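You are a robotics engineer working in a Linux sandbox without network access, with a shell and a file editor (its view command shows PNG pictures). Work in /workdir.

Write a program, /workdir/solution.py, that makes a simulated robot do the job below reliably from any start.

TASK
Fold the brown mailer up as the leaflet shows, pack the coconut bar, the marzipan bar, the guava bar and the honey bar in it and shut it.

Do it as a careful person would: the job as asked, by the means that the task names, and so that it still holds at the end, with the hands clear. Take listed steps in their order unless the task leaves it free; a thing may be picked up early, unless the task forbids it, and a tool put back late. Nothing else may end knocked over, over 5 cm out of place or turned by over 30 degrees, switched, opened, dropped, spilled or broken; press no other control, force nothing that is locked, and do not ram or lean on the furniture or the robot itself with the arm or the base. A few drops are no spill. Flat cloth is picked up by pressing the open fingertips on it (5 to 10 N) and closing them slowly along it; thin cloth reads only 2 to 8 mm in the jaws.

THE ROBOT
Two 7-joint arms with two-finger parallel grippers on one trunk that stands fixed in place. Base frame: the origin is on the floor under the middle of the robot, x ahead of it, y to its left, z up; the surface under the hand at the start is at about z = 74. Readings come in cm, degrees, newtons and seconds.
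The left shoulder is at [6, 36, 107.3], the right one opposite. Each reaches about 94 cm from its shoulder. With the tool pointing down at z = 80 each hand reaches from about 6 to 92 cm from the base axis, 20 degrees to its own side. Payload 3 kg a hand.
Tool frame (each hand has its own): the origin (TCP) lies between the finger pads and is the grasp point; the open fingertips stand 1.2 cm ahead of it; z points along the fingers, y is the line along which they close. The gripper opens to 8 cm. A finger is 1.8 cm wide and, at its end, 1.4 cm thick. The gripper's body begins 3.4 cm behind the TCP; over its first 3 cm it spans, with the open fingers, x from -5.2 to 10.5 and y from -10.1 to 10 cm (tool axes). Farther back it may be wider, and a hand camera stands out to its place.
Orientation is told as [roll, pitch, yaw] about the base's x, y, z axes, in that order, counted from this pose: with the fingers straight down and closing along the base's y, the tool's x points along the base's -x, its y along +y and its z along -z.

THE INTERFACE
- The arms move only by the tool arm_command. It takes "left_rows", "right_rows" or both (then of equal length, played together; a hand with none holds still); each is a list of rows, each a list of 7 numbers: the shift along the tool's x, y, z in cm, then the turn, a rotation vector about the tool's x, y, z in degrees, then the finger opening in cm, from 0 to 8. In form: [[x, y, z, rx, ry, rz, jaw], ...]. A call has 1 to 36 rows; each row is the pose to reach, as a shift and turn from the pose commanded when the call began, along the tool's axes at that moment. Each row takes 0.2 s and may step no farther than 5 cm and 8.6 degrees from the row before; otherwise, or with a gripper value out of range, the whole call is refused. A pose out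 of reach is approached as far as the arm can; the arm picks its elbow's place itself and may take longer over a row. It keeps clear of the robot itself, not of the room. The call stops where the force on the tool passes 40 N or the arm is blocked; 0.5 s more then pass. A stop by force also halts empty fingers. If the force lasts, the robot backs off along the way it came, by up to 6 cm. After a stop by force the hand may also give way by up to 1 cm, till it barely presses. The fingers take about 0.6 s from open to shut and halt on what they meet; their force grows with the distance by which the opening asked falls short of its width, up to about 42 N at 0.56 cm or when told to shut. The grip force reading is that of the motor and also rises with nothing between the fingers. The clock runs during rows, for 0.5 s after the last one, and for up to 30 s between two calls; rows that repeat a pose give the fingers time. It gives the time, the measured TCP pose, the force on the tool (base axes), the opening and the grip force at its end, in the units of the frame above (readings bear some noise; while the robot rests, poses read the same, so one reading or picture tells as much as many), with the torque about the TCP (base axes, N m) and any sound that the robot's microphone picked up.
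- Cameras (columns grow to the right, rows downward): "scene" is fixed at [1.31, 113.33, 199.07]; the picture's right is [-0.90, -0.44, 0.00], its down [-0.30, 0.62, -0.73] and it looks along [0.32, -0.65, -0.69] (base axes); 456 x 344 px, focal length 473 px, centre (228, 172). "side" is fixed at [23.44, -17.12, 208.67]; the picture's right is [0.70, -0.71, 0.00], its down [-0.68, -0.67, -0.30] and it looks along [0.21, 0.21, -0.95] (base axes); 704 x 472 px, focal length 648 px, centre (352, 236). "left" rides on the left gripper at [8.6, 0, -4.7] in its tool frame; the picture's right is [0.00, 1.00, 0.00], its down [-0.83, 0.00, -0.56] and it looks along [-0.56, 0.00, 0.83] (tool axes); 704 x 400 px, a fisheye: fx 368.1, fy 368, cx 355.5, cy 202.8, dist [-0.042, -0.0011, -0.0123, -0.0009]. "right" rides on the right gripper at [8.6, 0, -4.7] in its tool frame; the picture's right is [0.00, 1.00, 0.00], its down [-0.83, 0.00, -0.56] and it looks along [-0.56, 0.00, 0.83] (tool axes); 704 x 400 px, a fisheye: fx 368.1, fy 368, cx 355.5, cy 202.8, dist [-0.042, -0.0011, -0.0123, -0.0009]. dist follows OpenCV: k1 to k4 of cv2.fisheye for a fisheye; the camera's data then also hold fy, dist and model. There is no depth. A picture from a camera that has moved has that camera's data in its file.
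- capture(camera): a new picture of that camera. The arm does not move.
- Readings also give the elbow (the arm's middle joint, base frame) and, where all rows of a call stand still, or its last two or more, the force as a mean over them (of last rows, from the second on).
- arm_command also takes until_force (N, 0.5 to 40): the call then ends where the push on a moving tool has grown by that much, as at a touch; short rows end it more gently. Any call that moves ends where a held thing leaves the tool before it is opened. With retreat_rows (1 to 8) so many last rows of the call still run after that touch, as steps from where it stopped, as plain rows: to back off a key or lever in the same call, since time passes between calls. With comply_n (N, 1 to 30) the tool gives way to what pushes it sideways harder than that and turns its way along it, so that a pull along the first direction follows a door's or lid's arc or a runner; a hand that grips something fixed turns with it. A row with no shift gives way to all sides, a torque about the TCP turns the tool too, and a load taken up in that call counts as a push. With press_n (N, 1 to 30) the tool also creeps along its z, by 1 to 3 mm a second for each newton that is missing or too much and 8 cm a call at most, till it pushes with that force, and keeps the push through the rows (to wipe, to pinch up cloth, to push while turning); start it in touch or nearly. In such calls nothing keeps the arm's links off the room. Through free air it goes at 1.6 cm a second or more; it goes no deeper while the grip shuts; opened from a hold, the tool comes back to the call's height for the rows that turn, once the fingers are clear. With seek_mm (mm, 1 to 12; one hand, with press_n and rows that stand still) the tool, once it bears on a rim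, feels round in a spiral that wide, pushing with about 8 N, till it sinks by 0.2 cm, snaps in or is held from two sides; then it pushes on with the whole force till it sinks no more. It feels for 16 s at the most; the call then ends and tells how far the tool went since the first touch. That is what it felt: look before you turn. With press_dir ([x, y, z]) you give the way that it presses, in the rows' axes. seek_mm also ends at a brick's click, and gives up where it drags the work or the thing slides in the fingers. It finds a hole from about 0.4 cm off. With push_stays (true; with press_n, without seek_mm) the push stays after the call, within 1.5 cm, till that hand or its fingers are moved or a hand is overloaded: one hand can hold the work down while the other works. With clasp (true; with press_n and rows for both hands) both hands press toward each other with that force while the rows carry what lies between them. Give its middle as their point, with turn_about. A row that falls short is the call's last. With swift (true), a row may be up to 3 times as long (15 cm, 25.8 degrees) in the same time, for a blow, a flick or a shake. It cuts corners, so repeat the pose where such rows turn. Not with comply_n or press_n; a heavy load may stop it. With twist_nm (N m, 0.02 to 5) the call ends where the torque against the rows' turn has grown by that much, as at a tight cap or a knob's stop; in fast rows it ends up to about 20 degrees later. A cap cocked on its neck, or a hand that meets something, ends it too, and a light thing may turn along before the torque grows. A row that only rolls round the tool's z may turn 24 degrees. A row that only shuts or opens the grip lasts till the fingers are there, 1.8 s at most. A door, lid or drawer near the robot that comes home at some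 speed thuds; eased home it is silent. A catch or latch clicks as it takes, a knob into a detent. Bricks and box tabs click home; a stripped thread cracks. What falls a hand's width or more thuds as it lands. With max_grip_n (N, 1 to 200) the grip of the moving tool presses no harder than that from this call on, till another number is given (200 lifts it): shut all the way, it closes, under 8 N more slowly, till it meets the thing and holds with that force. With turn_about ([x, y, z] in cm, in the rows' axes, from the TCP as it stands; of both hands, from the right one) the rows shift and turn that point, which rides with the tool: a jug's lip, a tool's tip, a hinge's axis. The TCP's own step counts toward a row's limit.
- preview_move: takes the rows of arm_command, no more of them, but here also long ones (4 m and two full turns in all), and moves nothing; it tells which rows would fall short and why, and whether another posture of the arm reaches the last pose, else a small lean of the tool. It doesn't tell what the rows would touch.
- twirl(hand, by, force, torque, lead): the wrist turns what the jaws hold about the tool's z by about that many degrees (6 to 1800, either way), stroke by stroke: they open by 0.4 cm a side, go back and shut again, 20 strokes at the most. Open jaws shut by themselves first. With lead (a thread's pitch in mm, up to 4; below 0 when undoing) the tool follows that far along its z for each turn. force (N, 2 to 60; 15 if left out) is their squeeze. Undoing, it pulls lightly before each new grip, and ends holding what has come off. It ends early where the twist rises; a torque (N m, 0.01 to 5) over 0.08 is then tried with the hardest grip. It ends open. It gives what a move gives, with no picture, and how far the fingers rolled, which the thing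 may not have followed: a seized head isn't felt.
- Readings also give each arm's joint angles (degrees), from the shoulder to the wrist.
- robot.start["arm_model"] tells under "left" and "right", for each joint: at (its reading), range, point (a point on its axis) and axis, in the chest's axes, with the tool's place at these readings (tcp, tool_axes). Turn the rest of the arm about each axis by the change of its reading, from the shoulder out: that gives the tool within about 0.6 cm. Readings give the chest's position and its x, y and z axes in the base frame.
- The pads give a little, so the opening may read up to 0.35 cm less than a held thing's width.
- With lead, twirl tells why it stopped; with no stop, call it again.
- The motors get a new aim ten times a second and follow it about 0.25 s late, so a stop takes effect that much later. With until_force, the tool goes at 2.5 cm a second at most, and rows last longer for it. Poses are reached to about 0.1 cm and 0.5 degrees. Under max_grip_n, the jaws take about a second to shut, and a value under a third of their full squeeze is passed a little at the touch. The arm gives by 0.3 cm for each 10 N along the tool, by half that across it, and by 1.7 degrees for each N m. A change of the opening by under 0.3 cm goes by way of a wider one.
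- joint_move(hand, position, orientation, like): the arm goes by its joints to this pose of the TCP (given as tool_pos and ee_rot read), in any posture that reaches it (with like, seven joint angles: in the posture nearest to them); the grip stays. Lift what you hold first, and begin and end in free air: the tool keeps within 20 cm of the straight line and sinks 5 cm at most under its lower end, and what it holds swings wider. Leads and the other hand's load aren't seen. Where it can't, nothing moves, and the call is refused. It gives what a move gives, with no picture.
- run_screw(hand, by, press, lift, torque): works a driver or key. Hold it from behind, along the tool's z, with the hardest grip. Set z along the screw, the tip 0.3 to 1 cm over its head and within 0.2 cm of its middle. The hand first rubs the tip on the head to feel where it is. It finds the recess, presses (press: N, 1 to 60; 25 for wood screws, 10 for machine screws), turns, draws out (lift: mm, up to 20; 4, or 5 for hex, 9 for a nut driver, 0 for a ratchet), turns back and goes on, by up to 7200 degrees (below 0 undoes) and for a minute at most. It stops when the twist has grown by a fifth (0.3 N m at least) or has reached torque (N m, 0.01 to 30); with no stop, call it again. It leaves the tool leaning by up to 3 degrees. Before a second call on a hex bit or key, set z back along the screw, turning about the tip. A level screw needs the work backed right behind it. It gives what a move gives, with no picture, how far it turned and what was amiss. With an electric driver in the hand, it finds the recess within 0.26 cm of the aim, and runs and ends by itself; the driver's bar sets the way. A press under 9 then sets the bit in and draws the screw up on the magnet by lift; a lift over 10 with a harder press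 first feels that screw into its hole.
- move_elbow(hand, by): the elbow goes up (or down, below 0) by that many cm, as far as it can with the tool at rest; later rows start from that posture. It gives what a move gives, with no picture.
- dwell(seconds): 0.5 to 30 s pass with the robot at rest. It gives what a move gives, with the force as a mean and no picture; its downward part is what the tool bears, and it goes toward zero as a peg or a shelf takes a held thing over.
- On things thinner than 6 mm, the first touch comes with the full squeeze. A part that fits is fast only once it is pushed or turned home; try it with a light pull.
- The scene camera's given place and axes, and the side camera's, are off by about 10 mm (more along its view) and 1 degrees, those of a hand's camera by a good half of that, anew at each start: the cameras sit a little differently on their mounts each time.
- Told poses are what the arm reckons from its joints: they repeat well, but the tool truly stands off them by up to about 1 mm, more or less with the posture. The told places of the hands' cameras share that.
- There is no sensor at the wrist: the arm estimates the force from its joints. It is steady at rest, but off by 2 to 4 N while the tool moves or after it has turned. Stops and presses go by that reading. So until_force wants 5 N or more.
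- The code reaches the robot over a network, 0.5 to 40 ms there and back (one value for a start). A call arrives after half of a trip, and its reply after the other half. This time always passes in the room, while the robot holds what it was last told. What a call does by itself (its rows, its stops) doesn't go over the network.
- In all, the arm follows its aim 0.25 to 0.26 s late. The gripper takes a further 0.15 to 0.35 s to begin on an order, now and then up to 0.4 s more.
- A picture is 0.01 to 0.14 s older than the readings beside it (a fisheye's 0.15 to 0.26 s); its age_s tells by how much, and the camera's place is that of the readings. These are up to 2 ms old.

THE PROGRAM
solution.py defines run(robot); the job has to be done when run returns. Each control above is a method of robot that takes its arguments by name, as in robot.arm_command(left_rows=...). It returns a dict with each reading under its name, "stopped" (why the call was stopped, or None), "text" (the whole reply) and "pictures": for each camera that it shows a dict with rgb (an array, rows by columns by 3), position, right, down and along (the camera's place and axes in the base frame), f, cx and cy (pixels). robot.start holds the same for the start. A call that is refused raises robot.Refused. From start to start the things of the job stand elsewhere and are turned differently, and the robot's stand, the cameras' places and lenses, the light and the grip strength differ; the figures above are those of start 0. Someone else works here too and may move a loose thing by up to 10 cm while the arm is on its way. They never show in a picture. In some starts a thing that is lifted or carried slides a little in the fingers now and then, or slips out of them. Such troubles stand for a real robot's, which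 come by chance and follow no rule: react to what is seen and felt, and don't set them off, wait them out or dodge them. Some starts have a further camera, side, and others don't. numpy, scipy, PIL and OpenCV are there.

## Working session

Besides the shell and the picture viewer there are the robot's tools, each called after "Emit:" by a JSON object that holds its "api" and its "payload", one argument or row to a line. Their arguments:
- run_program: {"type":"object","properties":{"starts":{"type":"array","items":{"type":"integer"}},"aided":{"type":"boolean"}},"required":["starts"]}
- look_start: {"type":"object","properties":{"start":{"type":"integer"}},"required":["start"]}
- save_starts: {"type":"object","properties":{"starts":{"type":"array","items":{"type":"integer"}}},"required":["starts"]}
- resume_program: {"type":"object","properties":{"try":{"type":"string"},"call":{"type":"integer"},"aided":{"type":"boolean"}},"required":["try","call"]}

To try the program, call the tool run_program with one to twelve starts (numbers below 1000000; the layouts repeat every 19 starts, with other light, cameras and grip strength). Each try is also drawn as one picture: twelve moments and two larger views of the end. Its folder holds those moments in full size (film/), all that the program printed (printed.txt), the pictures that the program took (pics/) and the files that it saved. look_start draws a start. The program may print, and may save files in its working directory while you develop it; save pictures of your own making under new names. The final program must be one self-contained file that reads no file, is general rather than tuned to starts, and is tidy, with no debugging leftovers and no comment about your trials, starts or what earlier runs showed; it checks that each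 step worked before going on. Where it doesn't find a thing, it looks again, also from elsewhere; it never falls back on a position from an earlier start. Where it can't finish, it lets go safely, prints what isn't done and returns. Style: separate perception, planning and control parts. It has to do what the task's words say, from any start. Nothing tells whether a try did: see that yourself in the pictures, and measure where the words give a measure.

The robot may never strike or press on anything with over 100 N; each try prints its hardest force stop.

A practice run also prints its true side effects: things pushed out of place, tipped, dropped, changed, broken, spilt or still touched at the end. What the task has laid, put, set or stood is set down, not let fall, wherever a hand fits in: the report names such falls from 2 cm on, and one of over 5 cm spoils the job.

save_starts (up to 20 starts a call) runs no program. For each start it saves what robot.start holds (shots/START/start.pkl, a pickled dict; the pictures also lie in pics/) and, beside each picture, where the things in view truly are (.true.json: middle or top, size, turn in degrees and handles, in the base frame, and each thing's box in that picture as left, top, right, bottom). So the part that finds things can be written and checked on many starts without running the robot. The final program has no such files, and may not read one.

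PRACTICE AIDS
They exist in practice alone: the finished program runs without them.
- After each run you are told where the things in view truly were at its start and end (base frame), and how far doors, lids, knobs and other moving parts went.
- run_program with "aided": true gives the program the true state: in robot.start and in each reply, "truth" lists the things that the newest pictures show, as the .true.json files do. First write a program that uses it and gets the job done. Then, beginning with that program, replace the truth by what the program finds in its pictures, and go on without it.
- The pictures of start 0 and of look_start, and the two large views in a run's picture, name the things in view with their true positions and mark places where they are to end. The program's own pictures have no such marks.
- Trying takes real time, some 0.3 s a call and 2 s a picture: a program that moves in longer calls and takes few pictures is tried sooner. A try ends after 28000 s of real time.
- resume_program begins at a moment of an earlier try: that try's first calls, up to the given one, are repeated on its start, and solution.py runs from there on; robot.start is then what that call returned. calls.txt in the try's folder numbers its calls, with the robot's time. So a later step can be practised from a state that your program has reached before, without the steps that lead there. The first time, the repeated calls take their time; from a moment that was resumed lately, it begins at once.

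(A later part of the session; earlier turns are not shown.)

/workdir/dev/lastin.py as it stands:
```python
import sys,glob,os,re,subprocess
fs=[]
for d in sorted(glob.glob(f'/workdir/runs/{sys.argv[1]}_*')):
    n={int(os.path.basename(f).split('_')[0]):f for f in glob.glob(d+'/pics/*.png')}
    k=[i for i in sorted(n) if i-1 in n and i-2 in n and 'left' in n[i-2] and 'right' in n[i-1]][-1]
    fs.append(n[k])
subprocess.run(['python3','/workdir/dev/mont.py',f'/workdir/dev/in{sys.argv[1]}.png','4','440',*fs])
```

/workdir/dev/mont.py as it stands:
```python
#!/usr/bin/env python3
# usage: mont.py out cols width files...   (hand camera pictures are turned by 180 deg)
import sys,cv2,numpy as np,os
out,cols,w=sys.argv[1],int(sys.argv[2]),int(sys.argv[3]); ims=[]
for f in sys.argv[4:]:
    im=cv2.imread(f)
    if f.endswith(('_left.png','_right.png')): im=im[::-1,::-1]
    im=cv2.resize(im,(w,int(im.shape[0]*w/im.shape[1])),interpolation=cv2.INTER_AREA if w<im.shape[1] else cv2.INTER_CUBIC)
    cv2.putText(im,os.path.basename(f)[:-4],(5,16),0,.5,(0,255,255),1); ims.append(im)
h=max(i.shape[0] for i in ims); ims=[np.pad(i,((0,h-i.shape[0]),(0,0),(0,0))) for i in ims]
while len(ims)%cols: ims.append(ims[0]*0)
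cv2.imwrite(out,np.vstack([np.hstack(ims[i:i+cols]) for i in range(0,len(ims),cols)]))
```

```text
truly, parts that move: brown mailer right inner wall turns from 90 (shut) to 0 (open) degrees: 0 at the start, 0 to 100.5 on the way, 88.7 at the end; brown mailer left lid wing turns from 90 (shut) to 0 (open) degrees: 0 at the start, 0 to 172 on the way, 92.6 at the end; brown mailer right wall top turns from 90 (shut) to 0 (open) degrees: 0 at the start, 0 to 98.6 on the way, 90.4 at the end; brown mailer right outer wall turns from 90 (shut) to 0 (open) degrees: -0 at the start, -0 to 90.1 on the way, 89.4 at the end; brown mailer left back ear turns from 90 (shut) to 0 (open) degrees: 0 at the start, -2.5 to 157.3 on the way, 89.4 at the end; brown mailer right front ear turns from 90 (shut) to 0 (open) degrees: -0 at the start, -0 to 164.6 on the way, 89.4 at the end; brown mailer right back ear turns from 90 (shut) to 0 (open) degrees: 0 at the start, -1.4 to 153.8 on the way, 89.4 at the end; brown mailer tuck flap turns from 90 (shut) to 0 (open) degrees: -0 at the start, -0 to 99.3 on the way, 85.4 at the end
Done: the four bars are in the shut mailer.

start 1058: the program ran to its end; ended at 739 s after 400 calls; force stops 1, the hardest at 40 N; side effects: none; picture: runs/086_start1058/film.png
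truly, at the start (base frame, cm): brown mailer middle [50.4, 0.3, 74.1], turned 167.0 degrees; coconut bar middle [42.6, 27.5, 74.8], turned 174.0 degrees; brown mailer inside top [50.3, -0.1, 74.3], turned 167.0 degrees; marzipan bar middle [42.2, 34.1, 74.8], turned -175.0 degrees; guava bar middle [63.4, -31.7, 74.8], turned 122.0 degrees; honey bar middle [41.0, -35.0, 74.8], turned -14.0 degrees; brown mailer tuck flap middle [45.5, -21.3, 74.1], turned to -0.0 degrees (shut 90.0, open 0.0); brown mailer left lid wing middle [57.3, -16.8, 74.1], turned to 0.0 degrees (shut 90.0, open 0.0); brown mailer lid middle [47.1, -14.4, 74.1], turned to -0.0 degrees (shut 90.0, open 0.0); brown mailer back wall middle [48.7, -7.2, 74.1], turned to -0.0 degrees (shut 90.0, open 0.0); brown mailer left back ear middle [60.2, -9.6, 74.1], turned to 0.0 degrees (shut 90.0, open 0.0); brown mailer right lid wing middle [36.9, -12.2, 74.1], turned to 0.0 degrees (shut 90.0, open 0.0); brown mailer right back ear middle [37.3, -4.5, 74.1], turned to 0.0 degrees (shut 90.0, open 0.0); brown mailer left outer wall middle [62.4, -2.4, 74.1], turned to -0.0 degrees (shut 90.0, open 0.0); brown mailer left wall top middle [65.1, -3.0, 74.1], turned to 0.0 degrees (shut 90.0, open 0.0); brown mailer front wall middle [52.0, 7.7, 74.1], turned to 0.0 degrees (shut 90.0, open 0.0)
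truly, at the end (base frame, cm): brown mailer middle [46.2, 0.2, 74.1], turned -88.0 degrees; coconut bar middle [44.7, 5.8, 75.1], turned -178.0 degrees; brown mailer inside top [46.6, 0.2, 74.3], turned -88.0 degrees; marzipan bar middle [44.9, 1.9, 75.1], turned -178.0 degrees; brown mailer left wall top middle [45.8, 9.8, 79.0], turned to 91.2 degrees (shut 90.0, open 0.0); brown mailer right wall top middle [46.5, -9.3, 79.0], turned to 92.3 degrees (shut 90.0, open 0.0); brown mailer left front ear middle [42.6, 9.6, 76.7], turned to 89.4 degrees (shut 90.0, open 0.0); brown mailer right front ear middle [43.3, -9.4, 76.7], turned to 89.4 degrees (shut 90.0, open 0.0); brown mailer left outer wall middle [45.8, 10.1, 76.6], turned to 89.4 degrees (shut 90.0, open 0.0); brown mailer right outer wall middle [46.5, -9.6, 76.6], turned to 89.4 degrees (shut 90.0, open 0.0); brown mailer left lid wing middle [46.2, 8.8, 77.1], turned to 92.9 degrees (shut 90.0, open 0.0); brown mailer left inner wall middle [45.8, 9.4, 76.7], turned to 87.9 degrees (shut 90.0, open 0.0); brown mailer right lid wing middle [46.7, -8.3, 77.1], turned to 93.5 degrees (shut 90.0, open 0.0); brown mailer right inner wall middle [46.5, -8.9, 76.7], turned to 86.8 degrees (shut 90.0, open 0.0); brown mailer left back ear middle [48.8, 9.8, 76.5], turned to 89.4 degrees (shut 90.0, open 0.0); brown mailer right back ear middle [49.5, -9.2, 76.5], turned to 89.4 degrees (shut 90.0, open 0.0)
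truly, parts that move: brown mailer tuck flap turns from 90 (shut) to 0 (open) degrees: -0 at the start, -0 to 97.2 on the way, 84.3 at the end; brown mailer left lid wing turns from 90 (shut) to 0 (open) degrees: 0 at the start, 0 to 172 on the way, 92.9 at the end; brown mailer lid turns from 90 (shut) to 0 (open) degrees: -0 at the start, -0.3 to 94.5 on the way, 94.5 at the end; brown mailer back wall turns from 90 (shut) to 0 (open) degrees: -0 at the start, -0.1 to 89.2 on the way, 88.1 at the end; brown mailer left back ear turns from 90 (shut) to 0 (open) degrees: 0 at the start, -3.5 to 154.1 on the way, 89.4 at the end; brown mailer right lid wing turns from 90 (shut) to 0 (open) degrees: 0 at the start, 0 to 172 on the way, 93.5 at the end; brown mailer right back ear turns from 90 (shut) to 0 (open) degrees: 0 at the start, -1.4 to 155.2 on the way, 89.4 at the end; brown mailer left outer wall turns from 90 (shut) to 0 (open) degrees: -0 at the start, -0 to 90.5 on the way, 89.4 at the end
Done: the four bars are in the shut mailer.

start 1059: the program ran to its end; ended at 819 s after 440 calls; force stops 1, the hardest at 40 N; side effects: none; picture: runs/086_start1059/film.png
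truly, at the start (base frame, cm): brown mailer middle [56.4, -19.1, 74.1], turned 45.0 degrees; coconut bar middle [52.0, 12.1, 74.8], turned 111.0 degrees; brown mailer inside top [56.1, -18.9, 74.3], turned 45.0 degrees; marzipan bar middle [68.5, 8.8, 74.8], turned -145.0 degrees; guava bar middle [57.1, -51.2, 74.8], turned -175.0 degrees; honey bar middle [77.8, -46.9, 74.8], turned 58.0 degrees; brown mailer right lid wing middle [53.1, -1.0, 74.1], turned to 0.0 degrees (shut 90.0, open 0.0); brown mailer left inner wall middle [43.8, -31.7, 74.1], turned to 0.0 degrees (shut 90.0, open 0.0); brown mailer right back ear middle [59.4, -5.6, 74.1], turned to 0.0 degrees (shut 90.0, open 0.0); brown mailer left wall top middle [45.7, -29.8, 74.1], turned to 0.0 degrees (shut 90.0, open 0.0); brown mailer left front ear middle [53.4, -32.7, 74.1], turned to -0.0 degrees (shut 90.0, open 0.0); brown mailer right wall top middle [67.1, -8.5, 74.1], turned to -0.0 degrees (shut 90.0, open 0.0); brown mailer right inner wall middle [69.0, -6.6, 74.1], turned to 0.0 degrees (shut 90.0, open 0.0); brown mailer left outer wall middle [47.7, -27.8, 74.1], turned to -0.0 degrees (shut 90.0, open 0.0); brown mailer right outer wall middle [65.1, -10.4, 74.1], turned to -0.0 degrees (shut 90.0, open 0.0); brown mailer lid middle [45.8, -8.5, 74.1], turned to -0.0 degrees (shut 90.0, open 0.0)
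truly, at the end (base frame, cm): brown mailer middle [49.2, 0.0, 74.1], turned -92.0 degrees; coconut bar middle [48.4, 5.6, 75.1], turned 178.0 degrees; brown mailer inside top [49.6, 0.0, 74.3], turned -92.0 degrees; marzipan bar middle [48.4, 1.8, 75.1], turned 178.0 degrees; guava bar middle [48.1, -5.7, 75.1], turned 178.0 degrees; honey bar middle [48.0, -1.8, 75.1], turned -2.0 degrees; brown mailer left wall top middle [49.5, 9.5, 79.1], turned to 89.3 degrees (shut 90.0, open 0.0); brown mailer right wall top middle [48.8, -9.5, 79.1], turned to 90.1 degrees (shut 90.0, open 0.0); brown mailer left front ear middle [46.3, 9.6, 76.7], turned to 89.4 degrees (shut 90.0, open 0.0); brown mailer right front ear middle [45.6, -9.4, 76.7], turned to 89.4 degrees (shut 90.0, open 0.0); brown mailer left outer wall middle [49.5, 9.8, 76.6], turned to 89.4 degrees (shut 90.0, open 0.0); brown mailer right outer wall middle [48.8, -9.9, 76.6], turned to 89.4 degrees (shut 90.0, open 0.0); brown mailer left lid wing middle [49.7, 8.6, 77.1], turned to 93.6 degrees (shut 90.0, open 0.0); brown mailer right lid wing middle [49.0, -8.6, 77.1], turned to 93.0 degrees (shut 90.0, open 0.0); brown mailer left inner wall middle [49.5, 9.1, 76.7], turned to 89.8 degrees (shut 90.0, open 0.0); brown mailer right inner wall middle [48.8, -9.2, 76.7], turned to 89.1 degrees (shut 90.0, open 0.0)
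truly, parts that move: brown mailer right lid wing turns from 90 (shut) to 0 (open) degrees: 0 at the start, 0 to 172 on the way, 93 at the end; brown mailer left inner wall turns from 90 (shut) to 0 (open) degrees: 0 at the start, 0 to 111 on the way, 89.8 at the end; brown mailer right back ear turns from 90 (shut) to 0 (open) degrees: 0 at the start, -1.4 to 156.1 on the way, 89.4 at the end; brown mailer left wall top turns from 90 (shut) to 0 (open) degrees: 0 at the start, -0.5 to 95.7 on the way, 89.3 at the end; brown mailer left front ear turns from 90 (shut) to 0 (open) degrees: -0 at the start, -0 to 166 on the way, 89.4 at the end; brown mailer right wall top turns from 90 (shut) to 0 (open) degrees: -0 at the start, -0 to 98.6 on the way, 90.1 at the end; brown mailer right inner wall turns from 90 (shut) to 0 (open) degrees: 0 at the start, 0 to 110.4 on the way, 89.1 at the end; brown mailer left outer wall turns from 90 (shut) to 0 (open) degrees: -0 at the start, -0 to 90.5 on the way, 89.4 at the end
Done: the four bars are in the shut mailer.

start 1060: the program ran to its end; ended at 752 s after 410 calls; force stops 0; side effects: none; picture: runs/086_start1060/film.png
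truly, at the start (base frame, cm): brown mailer middle [49.3, -9.1, 74.1], turned 163.0 degrees; coconut bar middle [34.8, 14.3, 74.8], turned 128.0 degrees; brown mailer inside top [49.2, -9.5, 74.3], turned 163.0 degrees; marzipan bar middle [50.1, 32.2, 74.8], turned 33.0 degrees; guava bar middle [65.2, -25.5, 74.8], turned 35.0 degrees; honey bar middle [37.0, -39.2, 74.8], turned -133.0 degrees; brown mailer lid middle [45.0, -23.5, 74.1], turned to -0.0 degrees (shut 90.0, open 0.0); brown mailer tuck flap middle [42.9, -30.3, 74.1], turned to -0.0 degrees (shut 90.0, open 0.0); brown mailer back wall middle [47.1, -16.4, 74.1], turned to -0.0 degrees (shut 90.0, open 0.0); brown mailer left lid wing middle [55.0, -26.6, 74.1], turned to 0.0 degrees (shut 90.0, open 0.0); brown mailer front wall middle [51.5, -1.9, 74.1], turned to 0.0 degrees (shut 90.0, open 0.0); brown mailer right lid wing middle [34.9, -20.6, 74.1], turned to 0.0 degrees (shut 90.0, open 0.0); brown mailer left back ear middle [58.4, -19.7, 74.1], turned to 0.0 degrees (shut 90.0, open 0.0); brown mailer left front ear middle [62.7, -5.4, 74.1], turned to -0.0 degrees (shut 90.0, open 0.0); brown mailer right back ear middle [36.0, -12.9, 74.1], turned to 0.0 degrees (shut 90.0, open 0.0); brown mailer right front ear middle [40.3, 1.4, 74.1], turned to -0.0 degrees (shut 90.0, open 0.0)
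truly, at the end (base frame, cm): brown mailer middle [46.6, 0.2, 74.1], turned -88.0 degrees; coconut bar middle [45.5, 5.7, 75.1], turned -178.0 degrees; brown mailer inside top [47.0, 0.2, 74.3], turned -88.0 degrees; marzipan bar middle [45.5, 1.9, 75.1], turned 2.0 degrees; guava bar middle [45.9, -5.6, 75.1], turned 1.0 degrees; honey bar middle [45.8, -1.8, 75.1], turned -178.0 degrees; brown mailer left wall top middle [46.3, 9.7, 79.1], turned to 90.4 degrees (shut 90.0, open 0.0); brown mailer right wall top middle [47.0, -9.3, 79.0], turned to 90.7 degrees (shut 90.0, open 0.0); brown mailer left front ear middle [43.1, 9.6, 76.7], turned to 89.4 degrees (shut 90.0, open 0.0); brown mailer right front ear middle [43.8, -9.4, 76.7], turned to 89.4 degrees (shut 90.0, open 0.0); brown mailer left outer wall middle [46.3, 10.1, 76.6], turned to 89.4 degrees (shut 90.0, open 0.0); brown mailer right outer wall middle [47.0, -9.6, 76.6], turned to 89.4 degrees (shut 90.0, open 0.0); brown mailer left inner wall middle [46.3, 9.3, 76.7], turned to 88.7 degrees (shut 90.0, open 0.0); brown mailer left lid wing middle [46.6, 8.8, 77.1], turned to 93.9 degrees (shut 90.0, open 0.0); brown mailer right inner wall middle [47.0, -8.9, 76.7], turned to 88.5 degrees (shut 90.0, open 0.0); brown mailer right lid wing middle [47.2, -8.2, 77.1], turned to 100.8 degrees (shut 90.0, open 0.0)
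truly, parts that move: brown mailer lid turns from 90 (shut) to 0 (open) degrees: -0 at the start, -0.3 to 94.4 on the way, 94.4 at the end; brown mailer tuck flap turns from 90 (shut) to 0 (open) degrees: -0 at the start, -0 to 97.7 on the way, 84.4 at the end; brown mailer back wall turns from 90 (shut) to 0 (open) degrees: -0 at the start, -0.1 to 88.4 on the way, 88.3 at the end; brown mailer left lid wing turns from 90 (shut) to 0 (open) degrees: 0 at the start, 0 to 172 on the way, 93.9 at the end; brown mailer front wall turns from 90 (shut) to 0 (open) degrees: 0 at the start, 0 to 102 on the way, 83.8 at the end; brown mailer right lid wing turns from 90 (shut) to 0 (open) degrees: 0 at the start, 0 to 172 on the way, 100.8 at the end; brown mailer left back ear turns from 90 (shut) to 0 (open) degrees: 0 at the start, -2.8 to 155.3 on the way, 89.4 at the end; brown mailer left front ear turns from 90 (shut) to 0 (open) degrees: -0 at the start, -0 to 165.6 on the way, 89.4 at the end
Could not shut the lid: the lid does not go all the way down
Done: the four bars are in the shut mailer.

start 1061: the program ran to its end; ended at 793 s after 416 calls; force stops 1, the hardest at 40 N; side effects: none; picture: runs/086_start1061/film.png
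truly, at the start (base frame, cm): brown mailer middle [39.9, -3.7, 74.1], turned -33.0 degrees; coconut bar middle [32.7, 22.7, 74.8], turned -132.0 degrees; brown mailer inside top [40.1, -3.3, 74.3], turned -33.0 degrees; marzipan bar middle [64.5, 25.0, 74.8], turned -175.0 degrees; guava bar middle [45.0, -50.2, 74.8], turned -98.0 degrees; honey bar middle [45.4, -23.9, 74.8], turned 11.0 degrees; brown mailer tuck flap middle [51.8, 15.0, 74.1], turned to -0.0 degrees (shut 90.0, open 0.0); brown mailer lid middle [48.0, 9.0, 74.1], turned to -0.0 degrees (shut 90.0, open 0.0); brown mailer left lid wing middle [39.3, 14.7, 74.1], turned to 0.0 degrees (shut 90.0, open 0.0); brown mailer right lid wing middle [56.9, 3.5, 74.1], turned to 0.0 degrees (shut 90.0, open 0.0); brown mailer right front ear middle [45.8, -16.2, 74.1], turned to -0.0 degrees (shut 90.0, open 0.0); brown mailer back wall middle [44.0, 2.8, 74.1], turned to -0.0 degrees (shut 90.0, open 0.0); brown mailer right inner wall middle [54.9, -13.2, 74.1], turned to 0.0 degrees (shut 90.0, open 0.0); brown mailer right wall top middle [52.6, -11.8, 74.1], turned to 0.0 degrees (shut 90.0, open 0.0); brown mailer left back ear middle [34.1, 8.9, 74.1], turned to 0.0 degrees (shut 90.0, open 0.0); brown mailer right outer wall middle [50.3, -10.3, 74.1], turned to -0.0 degrees (shut 90.0, open 0.0)
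truly, at the end (base frame, cm): brown mailer middle [46.0, -0.3, 74.1], turned -93.0 degrees; coconut bar middle [45.2, 5.3, 75.1], turned -3.0 degrees; brown mailer inside top [46.4, -0.3, 74.3], turned -93.0 degrees; marzipan bar middle [45.2, 1.5, 75.1], turned 176.0 degrees; guava bar middle [44.7, -6.1, 75.1], turned 177.0 degrees; brown mailer left wall top middle [46.5, 9.2, 79.1], turned to 89.2 degrees (shut 90.0, open 0.0); brown mailer right wall top middle [45.6, -9.8, 79.1], turned to 90.3 degrees (shut 90.0, open 0.0); brown mailer left front ear middle [43.3, 9.4, 76.7], turned to 89.4 degrees (shut 90.0, open 0.0); brown mailer right front ear middle [42.4, -9.6, 76.7], turned to 89.4 degrees (shut 90.0, open 0.0); brown mailer left outer wall middle [46.5, 9.6, 76.6], turned to 89.4 degrees (shut 90.0, open 0.0); brown mailer right outer wall middle [45.6, -10.1, 76.6], turned to 89.4 degrees (shut 90.0, open 0.0); brown mailer left inner wall middle [46.4, 8.9, 76.7], turned to 89.9 degrees (shut 90.0, open 0.0); brown mailer left lid wing middle [46.7, 8.1, 77.1], turned to 100.6 degrees (shut 90.0, open 0.0); brown mailer right inner wall middle [45.6, -9.4, 76.7], turned to 88.9 degrees (shut 90.0, open 0.0); brown mailer right lid wing middle [45.9, -8.9, 77.1], turned to 93.6 degrees (shut 90.0, open 0.0); brown mailer left back ear middle [49.4, 9.1, 76.5], turned to 89.4 degrees (shut 90.0, open 0.0)
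truly, parts that move: brown mailer tuck flap turns from 90 (shut) to 0 (open) degrees: -0 at the start, -0 to 98.4 on the way, 84.7 at the end; brown mailer lid turns from 90 (shut) to 0 (open) degrees: -0 at the start, -0.7 to 94.1 on the way, 94.1 at the end; brown mailer left lid wing turns from 90 (shut) to 0 (open) degrees: 0 at the start, 0 to 172 on the way, 100.6 at the end; brown mailer right lid wing turns from 90 (shut) to 0 (open) degrees: 0 at the start, 0 to 172 on the way, 93.6 at the end; brown mailer right front ear turns from 90 (shut) to 0 (open) degrees: -0 at the start, -0 to 166.8 on the way, 89.4 at the end; brown mailer back wall turns from 90 (shut) to 0 (open) degrees: -0 at the start, -0 to 88.6 on the way, 88.5 at the end; brown mailer right inner wall turns from 90 (shut) to 0 (open) degrees: 0 at the start, 0 to 108.5 on the way, 88.9 at the end; brown mailer right wall top turns from 90 (shut) to 0 (open) degrees: 0 at the start, 0 to 98.9 on the way, 90.3 at the end
Could not put the honey bar aside: the bar slipped from the fingers
Could not put the coconut bar aside: the bar slipped from the fingers
Done: the four bars are in the shut mailer.

start 1062: the program ran to its end; ended at 810 s after 436 calls; force stops 2, the hardest at 40 N; side effects: none; picture: runs/086_start1062/film.png
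truly, at the start (base frame, cm): brown mailer middle [67.2, -23.5, 74.1], turned 52.0 degrees; coconut bar middle [68.9, 12.0, 74.8], turned -151.0 degrees; brown mailer inside top [66.8, -23.3, 74.3], turned 52.0 degrees; marzipan bar middle [59.5, 8.7, 74.8], turned -178.0 degrees; guava bar middle [50.2, -42.6, 74.8], turned -112.0 degrees; honey bar middle [45.8, -34.3, 74.8], turned 19.0 degrees; brown mailer left inner wall middle [56.1, -37.4, 74.1], turned to 0.0 degrees (shut 90.0, open 0.0); brown mailer left wall top middle [57.8, -35.3, 74.1], turned to 0.0 degrees (shut 90.0, open 0.0); brown mailer left outer wall middle [59.5, -33.1, 74.1], turned to -0.0 degrees (shut 90.0, open 0.0); brown mailer left back ear middle [54.0, -28.0, 74.1], turned to 0.0 degrees (shut 90.0, open 0.0); brown mailer left front ear middle [65.7, -37.3, 74.1], turned to -0.0 degrees (shut 90.0, open 0.0); brown mailer left lid wing middle [48.8, -22.3, 74.1], turned to 0.0 degrees (shut 90.0, open 0.0); brown mailer back wall middle [61.2, -18.8, 74.1], turned to -0.0 degrees (shut 90.0, open 0.0); brown mailer front wall middle [73.1, -28.2, 74.1], turned to 0.0 degrees (shut 90.0, open 0.0); brown mailer right lid wing middle [61.8, -5.9, 74.1], turned to 0.0 degrees (shut 90.0, open 0.0); brown mailer lid middle [55.4, -14.1, 74.1], turned to -0.0 degrees (shut 90.0, open 0.0)
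truly, at the end (base frame, cm): brown mailer middle [49.6, 0.8, 74.1], turned -88.0 degrees; guava bar middle [48.6, -5.0, 75.1], turned -178.0 degrees; honey bar middle [48.5, -1.1, 75.1], turned 2.0 degrees; brown mailer right wall top middle [50.0, -8.7, 79.1], turned to 90.6 degrees (shut 90.0, open 0.0); brown mailer left wall top middle [49.3, 10.3, 79.1], turned to 89.9 degrees (shut 90.0, open 0.0); brown mailer right front ear middle [46.8, -8.8, 76.7], turned to 89.4 degrees (shut 90.0, open 0.0); brown mailer left front ear middle [46.1, 10.2, 76.7], turned to 89.4 degrees (shut 90.0, open 0.0); brown mailer right outer wall middle [50.0, -9.1, 76.6], turned to 89.4 degrees (shut 90.0, open 0.0); brown mailer left outer wall middle [49.3, 10.6, 76.6], turned to 89.4 degrees (shut 90.0, open 0.0); brown mailer right lid wing middle [50.0, -7.8, 77.1], turned to 92.9 degrees (shut 90.0, open 0.0); brown mailer right inner wall middle [49.9, -8.4, 76.7], turned to 88.6 degrees (shut 90.0, open 0.0); brown mailer left lid wing middle [49.5, 9.4, 77.1], turned to 93.7 degrees (shut 90.0, open 0.0); brown mailer left inner wall middle [49.3, 9.9, 76.7], turned to 89.3 degrees (shut 90.0, open 0.0); brown mailer right back ear middle [52.9, -8.6, 76.5], turned to 89.4 degrees (shut 90.0, open 0.0); brown mailer left back ear middle [52.2, 10.4, 76.5], turned to 89.4 degrees (shut 90.0, open 0.0); brown mailer lid middle [49.8, 0.8, 78.8], turned to 92.4 degrees (shut 90.0, open 0.0)
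truly, parts that move: brown mailer left inner wall turns from 90 (shut) to 0 (open) degrees: 0 at the start, 0 to 110.8 on the way, 89.3 at the end; brown mailer left wall top turns from 90 (shut) to 0 (open) degrees: 0 at the start, -0.4 to 97.3 on the way, 89.9 at the end; brown mailer left outer wall turns from 90 (shut) to 0 (open) degrees: -0 at the start, -0 to 90.5 on the way, 89.4 at the end; brown mailer left back ear turns from 90 (shut) to 0 (open) degrees: 0 at the start, -2.2 to 154.7 on the way, 89.4 at the end; brown mailer left front ear turns from 90 (shut) to 0 (open) degrees: -0 at the start, -0 to 161.9 on the way, 89.4 at the end; brown mailer left lid wing turns from 90 (shut) to 0 (open) degrees: 0 at the start, 0 to 172 on the way, 93.7 at the end; brown mailer back wall turns from 90 (shut) to 0 (open) degrees: -0 at the start, -0.1 to 90.2 on the way, 90.2 at the end; brown mailer front wall turns from 90 (shut) to 0 (open) degrees: 0 at the start, 0 to 100.5 on the way, 83.7 at the end
Done: the four bars are in the shut mailer.

start 1063: the program ran to its end; ended at 774 s after 422 calls; force stops 0; side effects: none; picture: runs/086_start1063/film.png
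truly, at the start (base frame, cm): brown mailer middle [41.2, -14.3, 74.1], turned 128.0 degrees; coconut bar middle [45.3, 6.7, 74.8], turned -75.0 degrees; brown mailer inside top [40.9, -14.6, 74.3], turned 128.0 degrees; marzipan bar middle [50.2, 18.3, 74.8], turned -11.0 degrees; guava bar middle [34.7, -42.3, 74.8], turned 129.0 degrees; honey bar middle [65.1, -30.1, 74.8], turned -137.0 degrees; brown mailer right front ear middle [39.9, -0.5, 74.1], turned to -0.0 degrees (shut 90.0, open 0.0); brown mailer front wall middle [47.2, -9.7, 74.1], turned to 0.0 degrees (shut 90.0, open 0.0); brown mailer right outer wall middle [33.6, -4.6, 74.1], turned to -0.0 degrees (shut 90.0, open 0.0); brown mailer right wall top middle [31.9, -2.4, 74.1], turned to 0.0 degrees (shut 90.0, open 0.0); brown mailer right inner wall middle [30.3, -0.3, 74.1], turned to 0.0 degrees (shut 90.0, open 0.0); brown mailer left inner wall middle [52.1, -28.4, 74.1], turned to 0.0 degrees (shut 90.0, open 0.0); brown mailer left wall top middle [50.4, -26.3, 74.1], turned to -0.0 degrees (shut 90.0, open 0.0); brown mailer left front ear middle [54.2, -19.0, 74.1], turned to -0.0 degrees (shut 90.0, open 0.0); brown mailer left back ear middle [42.5, -28.2, 74.1], turned to 0.0 degrees (shut 90.0, open 0.0); brown mailer right back ear middle [28.1, -9.7, 74.1], turned to 0.0 degrees (shut 90.0, open 0.0)
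truly, at the end (base frame, cm): brown mailer middle [46.0, 0.0, 74.1], turned -88.0 degrees; coconut bar middle [44.7, 5.5, 75.1], turned 3.0 degrees; marzipan bar middle [45.1, 1.7, 75.1], turned 2.0 degrees; guava bar middle [45.4, -5.9, 75.1], turned 3.0 degrees; honey bar middle [45.2, -2.1, 75.1], turned -179.0 degrees; brown mailer right wall top middle [46.4, -9.5, 79.0], turned to 92.7 degrees (shut 90.0, open 0.0); brown mailer left wall top middle [45.7, 9.5, 79.0], turned to 90.9 degrees (shut 90.0, open 0.0); brown mailer left front ear middle [42.5, 9.4, 76.7], turned to 89.4 degrees (shut 90.0, open 0.0); brown mailer right front ear middle [43.2, -9.7, 76.7], turned to 89.4 degrees (shut 90.0, open 0.0); brown mailer right outer wall middle [46.4, -9.9, 76.6], turned to 89.4 degrees (shut 90.0, open 0.0); brown mailer left outer wall middle [45.6, 9.8, 76.6], turned to 89.4 degrees (shut 90.0, open 0.0); brown mailer right lid wing middle [46.5, -8.6, 77.1], turned to 93.3 degrees (shut 90.0, open 0.0); brown mailer left lid wing middle [45.9, 8.6, 77.1], turned to 93.9 degrees (shut 90.0, open 0.0); brown mailer left inner wall middle [45.7, 9.1, 76.7], turned to 88.2 degrees (shut 90.0, open 0.0); brown mailer right inner wall middle [46.4, -9.2, 76.6], turned to 86.5 degrees (shut 90.0, open 0.0); brown mailer right back ear middle [49.3, -9.4, 76.5], turned to 89.4 degrees (shut 90.0, open 0.0)
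truly, parts that move: brown mailer right front ear turns from 90 (shut) to 0 (open) degrees: -0 at the start, -0 to 164.2 on the way, 89.4 at the end; brown mailer front wall turns from 90 (shut) to 0 (open) degrees: 0 at the start, 0 to 101.7 on the way, 84.1 at the end; brown mailer right outer wall turns from 90 (shut) to 0 (open) degrees: -0 at the start, -0.1 to 90.2 on the way, 89.4 at the end; brown mailer right wall top turns from 90 (shut) to 0 (open) degrees: 0 at the start, 0 to 99 on the way, 92.7 at the end; brown mailer right inner wall turns from 90 (shut) to 0 (open) degrees: 0 at the start, 0 to 99.2 on the way, 86.5 at the end; brown mailer left inner wall turns from 90 (shut) to 0 (open) degrees: 0 at the start, 0 to 109.4 on the way, 88.2 at the end; brown mailer left wall top turns from 90 (shut) to 0 (open) degrees: -0 at the start, -0.6 to 96.5 on the way, 90.9 at the end; brown mailer left front ear turns from 90 (shut) to 0 (open) degrees: -0 at the start, -0 to 165.7 on the way, 89.4 at the end
Done: the four bars are in the shut mailer.

start 1064: the program ran to its end; ended at 683 s after 354 calls; force stops 0; side effects: none; picture: runs/086_start1064/film.png
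truly, at the start (base frame, cm): brown mailer middle [46.9, 6.9, 74.1], turned -70.0 degrees; coconut bar middle [59.1, 29.3, 74.8], turned 174.0 degrees; brown mailer inside top [47.3, 7.1, 74.3], turned -70.0 degrees; marzipan bar middle [47.0, 33.0, 74.8], turned 114.0 degrees; guava bar middle [51.0, -27.0, 74.8], turned 122.0 degrees; honey bar middle [74.7, -16.6, 74.8], turned -131.0 degrees; brown mailer left lid wing middle [57.5, 22.0, 74.1], turned to 0.0 degrees (shut 90.0, open 0.0); brown mailer left back ear middle [49.8, 20.5, 74.1], turned to 0.0 degrees (shut 90.0, open 0.0); brown mailer right inner wall middle [53.1, -9.7, 74.1], turned to 0.0 degrees (shut 90.0, open 0.0); brown mailer right wall top middle [52.2, -7.2, 74.1], turned to 0.0 degrees (shut 90.0, open 0.0); brown mailer right outer wall middle [51.2, -4.6, 74.1], turned to -0.0 degrees (shut 90.0, open 0.0); brown mailer lid middle [61.0, 12.2, 74.1], turned to -0.0 degrees (shut 90.0, open 0.0); brown mailer left outer wall middle [42.6, 18.5, 74.1], turned to -0.0 degrees (shut 90.0, open 0.0); brown mailer left wall top middle [41.6, 21.1, 74.1], turned to 0.0 degrees (shut 90.0, open 0.0); brown mailer right front ear middle [44.0, -6.6, 74.1], turned to -0.0 degrees (shut 90.0, open 0.0); brown mailer back wall middle [54.0, 9.6, 74.1], turned to -0.0 degrees (shut 90.0, open 0.0)
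truly, at the end (base frame, cm): brown mailer middle [46.5, -0.3, 74.1], turned -92.0 degrees; coconut bar middle [45.5, 5.2, 75.1], turned 178.0 degrees; marzipan bar middle [45.4, 1.4, 75.1], turned 179.0 degrees; guava bar middle [45.5, -6.0, 75.1], turned -3.0 degrees; honey bar middle [45.5, -2.3, 75.1], turned 178.0 degrees; brown mailer left wall top middle [46.8, 9.2, 79.1], turned to 90.2 degrees (shut 90.0, open 0.0); brown mailer right wall top middle [46.1, -9.8, 79.0], turned to 91.5 degrees (shut 90.0, open 0.0); brown mailer left front ear middle [43.6, 9.3, 76.7], turned to 89.4 degrees (shut 90.0, open 0.0); brown mailer right front ear middle [43.0, -9.7, 76.7], turned to 89.4 degrees (shut 90.0, open 0.0); brown mailer left outer wall middle [46.8, 9.6, 76.6], turned to 89.4 degrees (shut 90.0, open 0.0); brown mailer right outer wall middle [46.1, -10.1, 76.6], turned to 89.4 degrees (shut 90.0, open 0.0); brown mailer left lid wing middle [46.8, 8.1, 77.1], turned to 100.7 degrees (shut 90.0, open 0.0); brown mailer left inner wall middle [46.8, 8.9, 76.7], turned to 88.9 degrees (shut 90.0, open 0.0); brown mailer right lid wing middle [46.3, -8.6, 77.1], turned to 100.6 degrees (shut 90.0, open 0.0); brown mailer right inner wall middle [46.2, -9.4, 76.7], turned to 87.6 degrees (shut 90.0, open 0.0); brown mailer left back ear middle [49.7, 9.1, 76.4], turned to 89.4 degrees (shut 90.0, open 0.0)
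truly, parts that move: brown mailer left lid wing turns from 90 (shut) to 0 (open) degrees: 0 at the start, 0 to 172 on the way, 100.7 at the end; brown mailer left back ear turns from 90 (shut) to 0 (open) degrees: 0 at the start, -2.5 to 156.5 on the way, 89.4 at the end; brown mailer right inner wall turns from 90 (shut) to 0 (open) degrees: 0 at the start, 0 to 99.8 on the way, 87.6 at the end; brown mailer right wall top turns from 90 (shut) to 0 (open) degrees: 0 at the start, 0 to 98.8 on the way, 91.5 at the end; brown mailer right outer wall turns from 90 (shut) to 0 (open) degrees: -0 at the start, -0 to 90.1 on the way, 89.4 at the end; brown mailer lid turns from 90 (shut) to 0 (open) degrees: -0 at the start, -0.3 to 92.3 on the way, 92.3 at the end; brown mailer left outer wall turns from 90 (shut) to 0 (open) degrees: -0 at the start, -0 to 90.5 on the way, 89.4 at the end; brown mailer left wall top turns from 90 (shut) to 0 (open) degrees: 0 at the start, -0.6 to 98.2 on the way, 90.2 at the end
Done: the four bars are in the shut mailer.

start 1065: the program ran to its end; ended at 695 s after 360 calls; force stops 1, the hardest at 40 N; side effects: none; picture: runs/086_start1065/film.png
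truly, at the start (base frame, cm): brown mailer middle [59.7, -13.2, 74.1], turned -98.0 degrees; coconut bar middle [70.9, 8.3, 74.8], turned 97.0 degrees; brown mailer inside top [60.1, -13.2, 74.3], turned -98.0 degrees; marzipan bar middle [50.9, 5.7, 74.8], turned 156.0 degrees; guava bar middle [71.9, -39.1, 74.8], turned -56.0 degrees; honey bar middle [63.7, -56.6, 74.8], turned 81.0 degrees; brown mailer left inner wall middle [62.1, 4.4, 74.1], turned to 0.0 degrees (shut 90.0, open 0.0); brown mailer left wall top middle [61.7, 1.8, 74.1], turned to 0.0 degrees (shut 90.0, open 0.0); brown mailer left outer wall middle [61.4, -1.0, 74.1], turned to -0.0 degrees (shut 90.0, open 0.0); brown mailer left back ear middle [68.7, -2.6, 74.1], turned to 0.0 degrees (shut 90.0, open 0.0); brown mailer left front ear middle [53.9, -0.6, 74.1], turned to -0.0 degrees (shut 90.0, open 0.0); brown mailer right inner wall middle [57.2, -30.8, 74.1], turned to 0.0 degrees (shut 90.0, open 0.0); brown mailer right wall top middle [57.6, -28.1, 74.1], turned to 0.0 degrees (shut 90.0, open 0.0); brown mailer left lid wing middle [76.1, -4.9, 74.1], turned to 0.0 degrees (shut 90.0, open 0.0); brown mailer right outer wall middle [58.0, -25.4, 74.1], turned to -0.0 degrees (shut 90.0, open 0.0); brown mailer right front ear middle [50.7, -23.8, 74.1], turned to -0.0 degrees (shut 90.0, open 0.0)
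truly, at the end (base frame, cm): brown mailer middle [50.0, 0.3, 74.1], turned -89.0 degrees; coconut bar middle [49.2, 5.8, 75.1], turned -179.0 degrees; brown mailer inside top [50.4, 0.3, 74.3], turned -89.0 degrees; marzipan bar middle [49.3, 2.0, 75.1], turned -180.0 degrees; guava bar middle [49.5, -5.6, 75.1], turned -179.0 degrees; honey bar middle [49.0, -1.7, 75.1], turned 2.0 degrees; brown mailer right wall top middle [50.2, -9.2, 79.0], turned to 91.1 degrees (shut 90.0, open 0.0); brown mailer left wall top middle [49.8, 9.8, 79.1], turned to 90.5 degrees (shut 90.0, open 0.0); brown mailer right front ear middle [47.0, -9.3, 76.7], turned to 89.4 degrees (shut 90.0, open 0.0); brown mailer left front ear middle [46.6, 9.8, 76.7], turned to 89.4 degrees (shut 90.0, open 0.0); brown mailer right outer wall middle [50.2, -9.6, 76.6], turned to 89.4 degrees (shut 90.0, open 0.0); brown mailer left outer wall middle [49.8, 10.2, 76.6], turned to 89.4 degrees (shut 90.0, open 0.0); brown mailer right lid wing middle [50.5, -8.3, 77.1], turned to 92.9 degrees (shut 90.0, open 0.0); brown mailer right inner wall middle [50.2, -8.8, 76.7], turned to 88.1 degrees (shut 90.0, open 0.0); brown mailer left inner wall middle [49.8, 9.4, 76.7], turned to 88.7 degrees (shut 90.0, open 0.0); brown mailer left lid wing middle [50.1, 8.9, 77.1], turned to 94.0 degrees (shut 90.0, open 0.0)
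truly, parts that move: brown mailer left inner wall turns from 90 (shut) to 0 (open) degrees: 0 at the start, 0 to 111.9 on the way, 88.7 at the end; brown mailer left wall top turns from 90 (shut) to 0 (open) degrees: 0 at the start, -0.5 to 97.4 on the way, 90.5 at the end; brown mailer left outer wall turns from 90 (shut) to 0 (open) degrees: -0 at the start, -0 to 90.4 on the way, 89.4 at the end; brown mailer left back ear turns from 90 (shut) to 0 (open) degrees: 0 at the start, -2.6 to 154.6 on the way, 89.4 at the end; brown mailer left front ear turns from 90 (shut) to 0 (open) degrees: -0 at the start, -0 to 165 on the way, 89.4 at the end; brown mailer right inner wall turns from 90 (shut) to 0 (open) degrees: 0 at the start, 0 to 110.8 on the way, 88.1 at the end; brown mailer right wall top turns from 90 (shut) to 0 (open) degrees: 0 at the start, 0 to 96.9 on the way, 91.1 at the end; brown mailer left lid wing turns from 90 (shut) to 0 (open) degrees: 0 at the start, 0 to 172 on the way, 94 at the end
Done: the four bars are in the shut mailer.

start 1066: the program ran to its end; ended at 770 s after 416 calls; force stops 2, the hardest at 40 N; side effects: none; picture: runs/086_start1066/film.png
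truly, at the start (base frame, cm): brown mailer middle [41.3, -8.8, 74.1], turned 48.0 degrees; coconut bar middle [45.4, 18.2, 74.8], turned -131.0 degrees; brown mailer inside top [41.0, -8.5, 74.3], turned 48.0 degrees; marzipan bar middle [42.6, 32.0, 74.8], turned -54.0 degrees; guava bar middle [33.6, -31.0, 74.8], turned 166.0 degrees; honey bar middle [44.3, -29.1, 74.8], turned -20.0 degrees; brown mailer left front ear middle [38.9, -22.5, 74.1], turned to -0.0 degrees (shut 90.0, open 0.0); brown mailer front wall middle [46.9, -13.9, 74.1], turned to 0.0 degrees (shut 90.0, open 0.0); brown mailer left wall top middle [31.1, -19.9, 74.1], turned to 0.0 degrees (shut 90.0, open 0.0); brown mailer left outer wall middle [33.0, -17.9, 74.1], turned to -0.0 degrees (shut 90.0, open 0.0); brown mailer left inner wall middle [29.3, -21.9, 74.1], turned to 0.0 degrees (shut 90.0, open 0.0); brown mailer right inner wall middle [53.3, 4.3, 74.1], turned to 0.0 degrees (shut 90.0, open 0.0); brown mailer right wall top middle [51.5, 2.3, 74.1], turned to -0.0 degrees (shut 90.0, open 0.0); brown mailer left back ear middle [27.9, -12.4, 74.1], turned to 0.0 degrees (shut 90.0, open 0.0); brown mailer right front ear middle [54.7, -5.2, 74.1], turned to -0.0 degrees (shut 90.0, open 0.0); brown mailer right back ear middle [43.7, 4.9, 74.1], turned to 0.0 degrees (shut 90.0, open 0.0)
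truly, at the end (base frame, cm): brown mailer middle [45.8, -0.1, 74.1], turned -92.0 degrees; coconut bar middle [45.3, 5.5, 75.1], turned -3.0 degrees; brown mailer inside top [46.2, -0.2, 74.3], turned -92.0 degrees; marzipan bar middle [45.0, 1.6, 75.1], turned -3.0 degrees; guava bar middle [44.7, -5.8, 75.1], turned 177.0 degrees; honey bar middle [44.9, -2.0, 75.1], turned -3.0 degrees; brown mailer left wall top middle [46.2, 9.4, 79.1], turned to 90.5 degrees (shut 90.0, open 0.0); brown mailer right wall top middle [45.4, -9.7, 79.1], turned to 90.2 degrees (shut 90.0, open 0.0); brown mailer left front ear middle [43.0, 9.5, 76.7], turned to 89.4 degrees (shut 90.0, open 0.0); brown mailer right front ear middle [42.2, -9.5, 76.7], turned to 89.4 degrees (shut 90.0, open 0.0); brown mailer left outer wall middle [46.2, 9.7, 76.6], turned to 89.4 degrees (shut 90.0, open 0.0); brown mailer right outer wall middle [45.4, -10.0, 76.6], turned to 89.4 degrees (shut 90.0, open 0.0); brown mailer left lid wing middle [46.4, 8.4, 77.1], turned to 93.2 degrees (shut 90.0, open 0.0); brown mailer left inner wall middle [46.2, 9.0, 76.7], turned to 88.7 degrees (shut 90.0, open 0.0); brown mailer right inner wall middle [45.4, -9.3, 76.7], turned to 89.0 degrees (shut 90.0, open 0.0); brown mailer right lid wing middle [45.7, -8.7, 77.1], turned to 93.4 degrees (shut 90.0, open 0.0)
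truly, parts that move: brown mailer left front ear turns from 90 (shut) to 0 (open) degrees: -0 at the start, -0 to 166.2 on the way, 89.4 at the end; brown mailer front wall turns from 90 (shut) to 0 (open) degrees: 0 at the start, 0 to 101.3 on the way, 83.8 at the end; brown mailer left wall top turns from 90 (shut) to 0 (open) degrees: 0 at the start, -0.6 to 97.2 on the way, 90.5 at the end; brown mailer left outer wall turns from 90 (shut) to 0 (open) degrees: -0 at the start, -0.1 to 90.2 on the way, 89.4 at the end; brown mailer left inner wall turns from 90 (shut) to 0 (open) degrees: 0 at the start, 0 to 110.7 on the way, 88.7 at the end; brown mailer right inner wall turns from 90 (shut) to 0 (open) degrees: 0 at the start, 0 to 109.4 on the way, 89 at the end; brown mailer right wall top turns from 90 (shut) to 0 (open) degrees: -0 at the start, -0 to 99.3 on the way, 90.2 at the end; brown mailer left back ear turns from 90 (shut) to 0 (open) degrees: 0 at the start, -2.1 to 153.7 on the way, 89.4 at the end
Done: the four bars are in the shut mailer.
```

```bash
cd /workdir; python3 dev/lastin.py 086; F=""; for s in $(seq 1055 1066); do F="$F $(ls runs/086_start$s/pics/*left.png | tail -1)"; done; python3 dev/mont.py dev/end086.png 4 400 $F; awk '{printf "%s:%s%s ", $1,$2,substr($4,1,1)}' runs/086_start1056/calls.txt | cut -d' ' -f95-165; ls runs/086_start1056/film; ls runs/086_start1057/pics/*.png | tail -42 | xargs -n1 basename | tr '\n' ' '
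```

```text
95:164.8c 96:168.0a 97:170.3a 98:176.4a 99:179.7a 100:182.1a 101:184.2a 102:184.9j 103:186.2j 104:186.2c 105:186.2c 106:189.9a 107:189.9c 108:190.0c 109:191.9a 110:195.2a 111:196.9a 112:198.2a 113:199.3j 114:199.3c 115:202.2a 116:205.9a 117:209.2a 118:211.5a 119:216.8a 120:220.2a 121:222.9a 122:226.4a 123:229.2j 124:229.2c 125:231.6a 126:233.5a 127:234.6a 128:236.8a 129:238.1a 130:240.2a 131:242.7a 132:244.8a 133:246.5j 134:246.5c 135:249.9a 136:251.6a 137:253.9a 138:256.4a 139:257.9a 140:259.4a 141:261.4a 142:265.1a 143:268.4a 144:270.7a 145:276.0a 146:279.5a 147:282.2a 148:285.7a 149:288.3j 150:288.3c 151:290.6a 152:293.3a 153:294.4a 154:296.5a 155:297.8a 156:299.9a 157:303.2a 158:305.3a 159:307.1j 160:307.1c 161:308.6a 162:308.7c 163:311.4a 164:314.7a 165:316.4a
00_0s.png
01_29s.png
02_53s.png
03_94s.png
04_124s.png
05_159s.png
06_202s.png
07_256s.png
08_320s.png
09_442s.png
10_552s.png
11_680s.png
264_left.png 275_left.png 276_right.png 277_left.png 284_left.png 285_right.png 286_left.png 289_left.png 290_right.png 293_left.png 304_left.png 305_right.png 306_left.png 308_left.png 309_right.png 312_right.png 323_left.png 324_right.png 325_right.png 327_left.png 328_right.png 331_right.png 342_left.png 343_right.png 344_right.png 346_left.png 347_right.png 349_left.png 350_right.png 359_right.png 366_right.png 371_left.png 372_right.png 382_left.png 387_left.png 388_right.png 391_left.png 392_right.png 404_left.png 405_right.png 411_left.png 412_right.png 
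```

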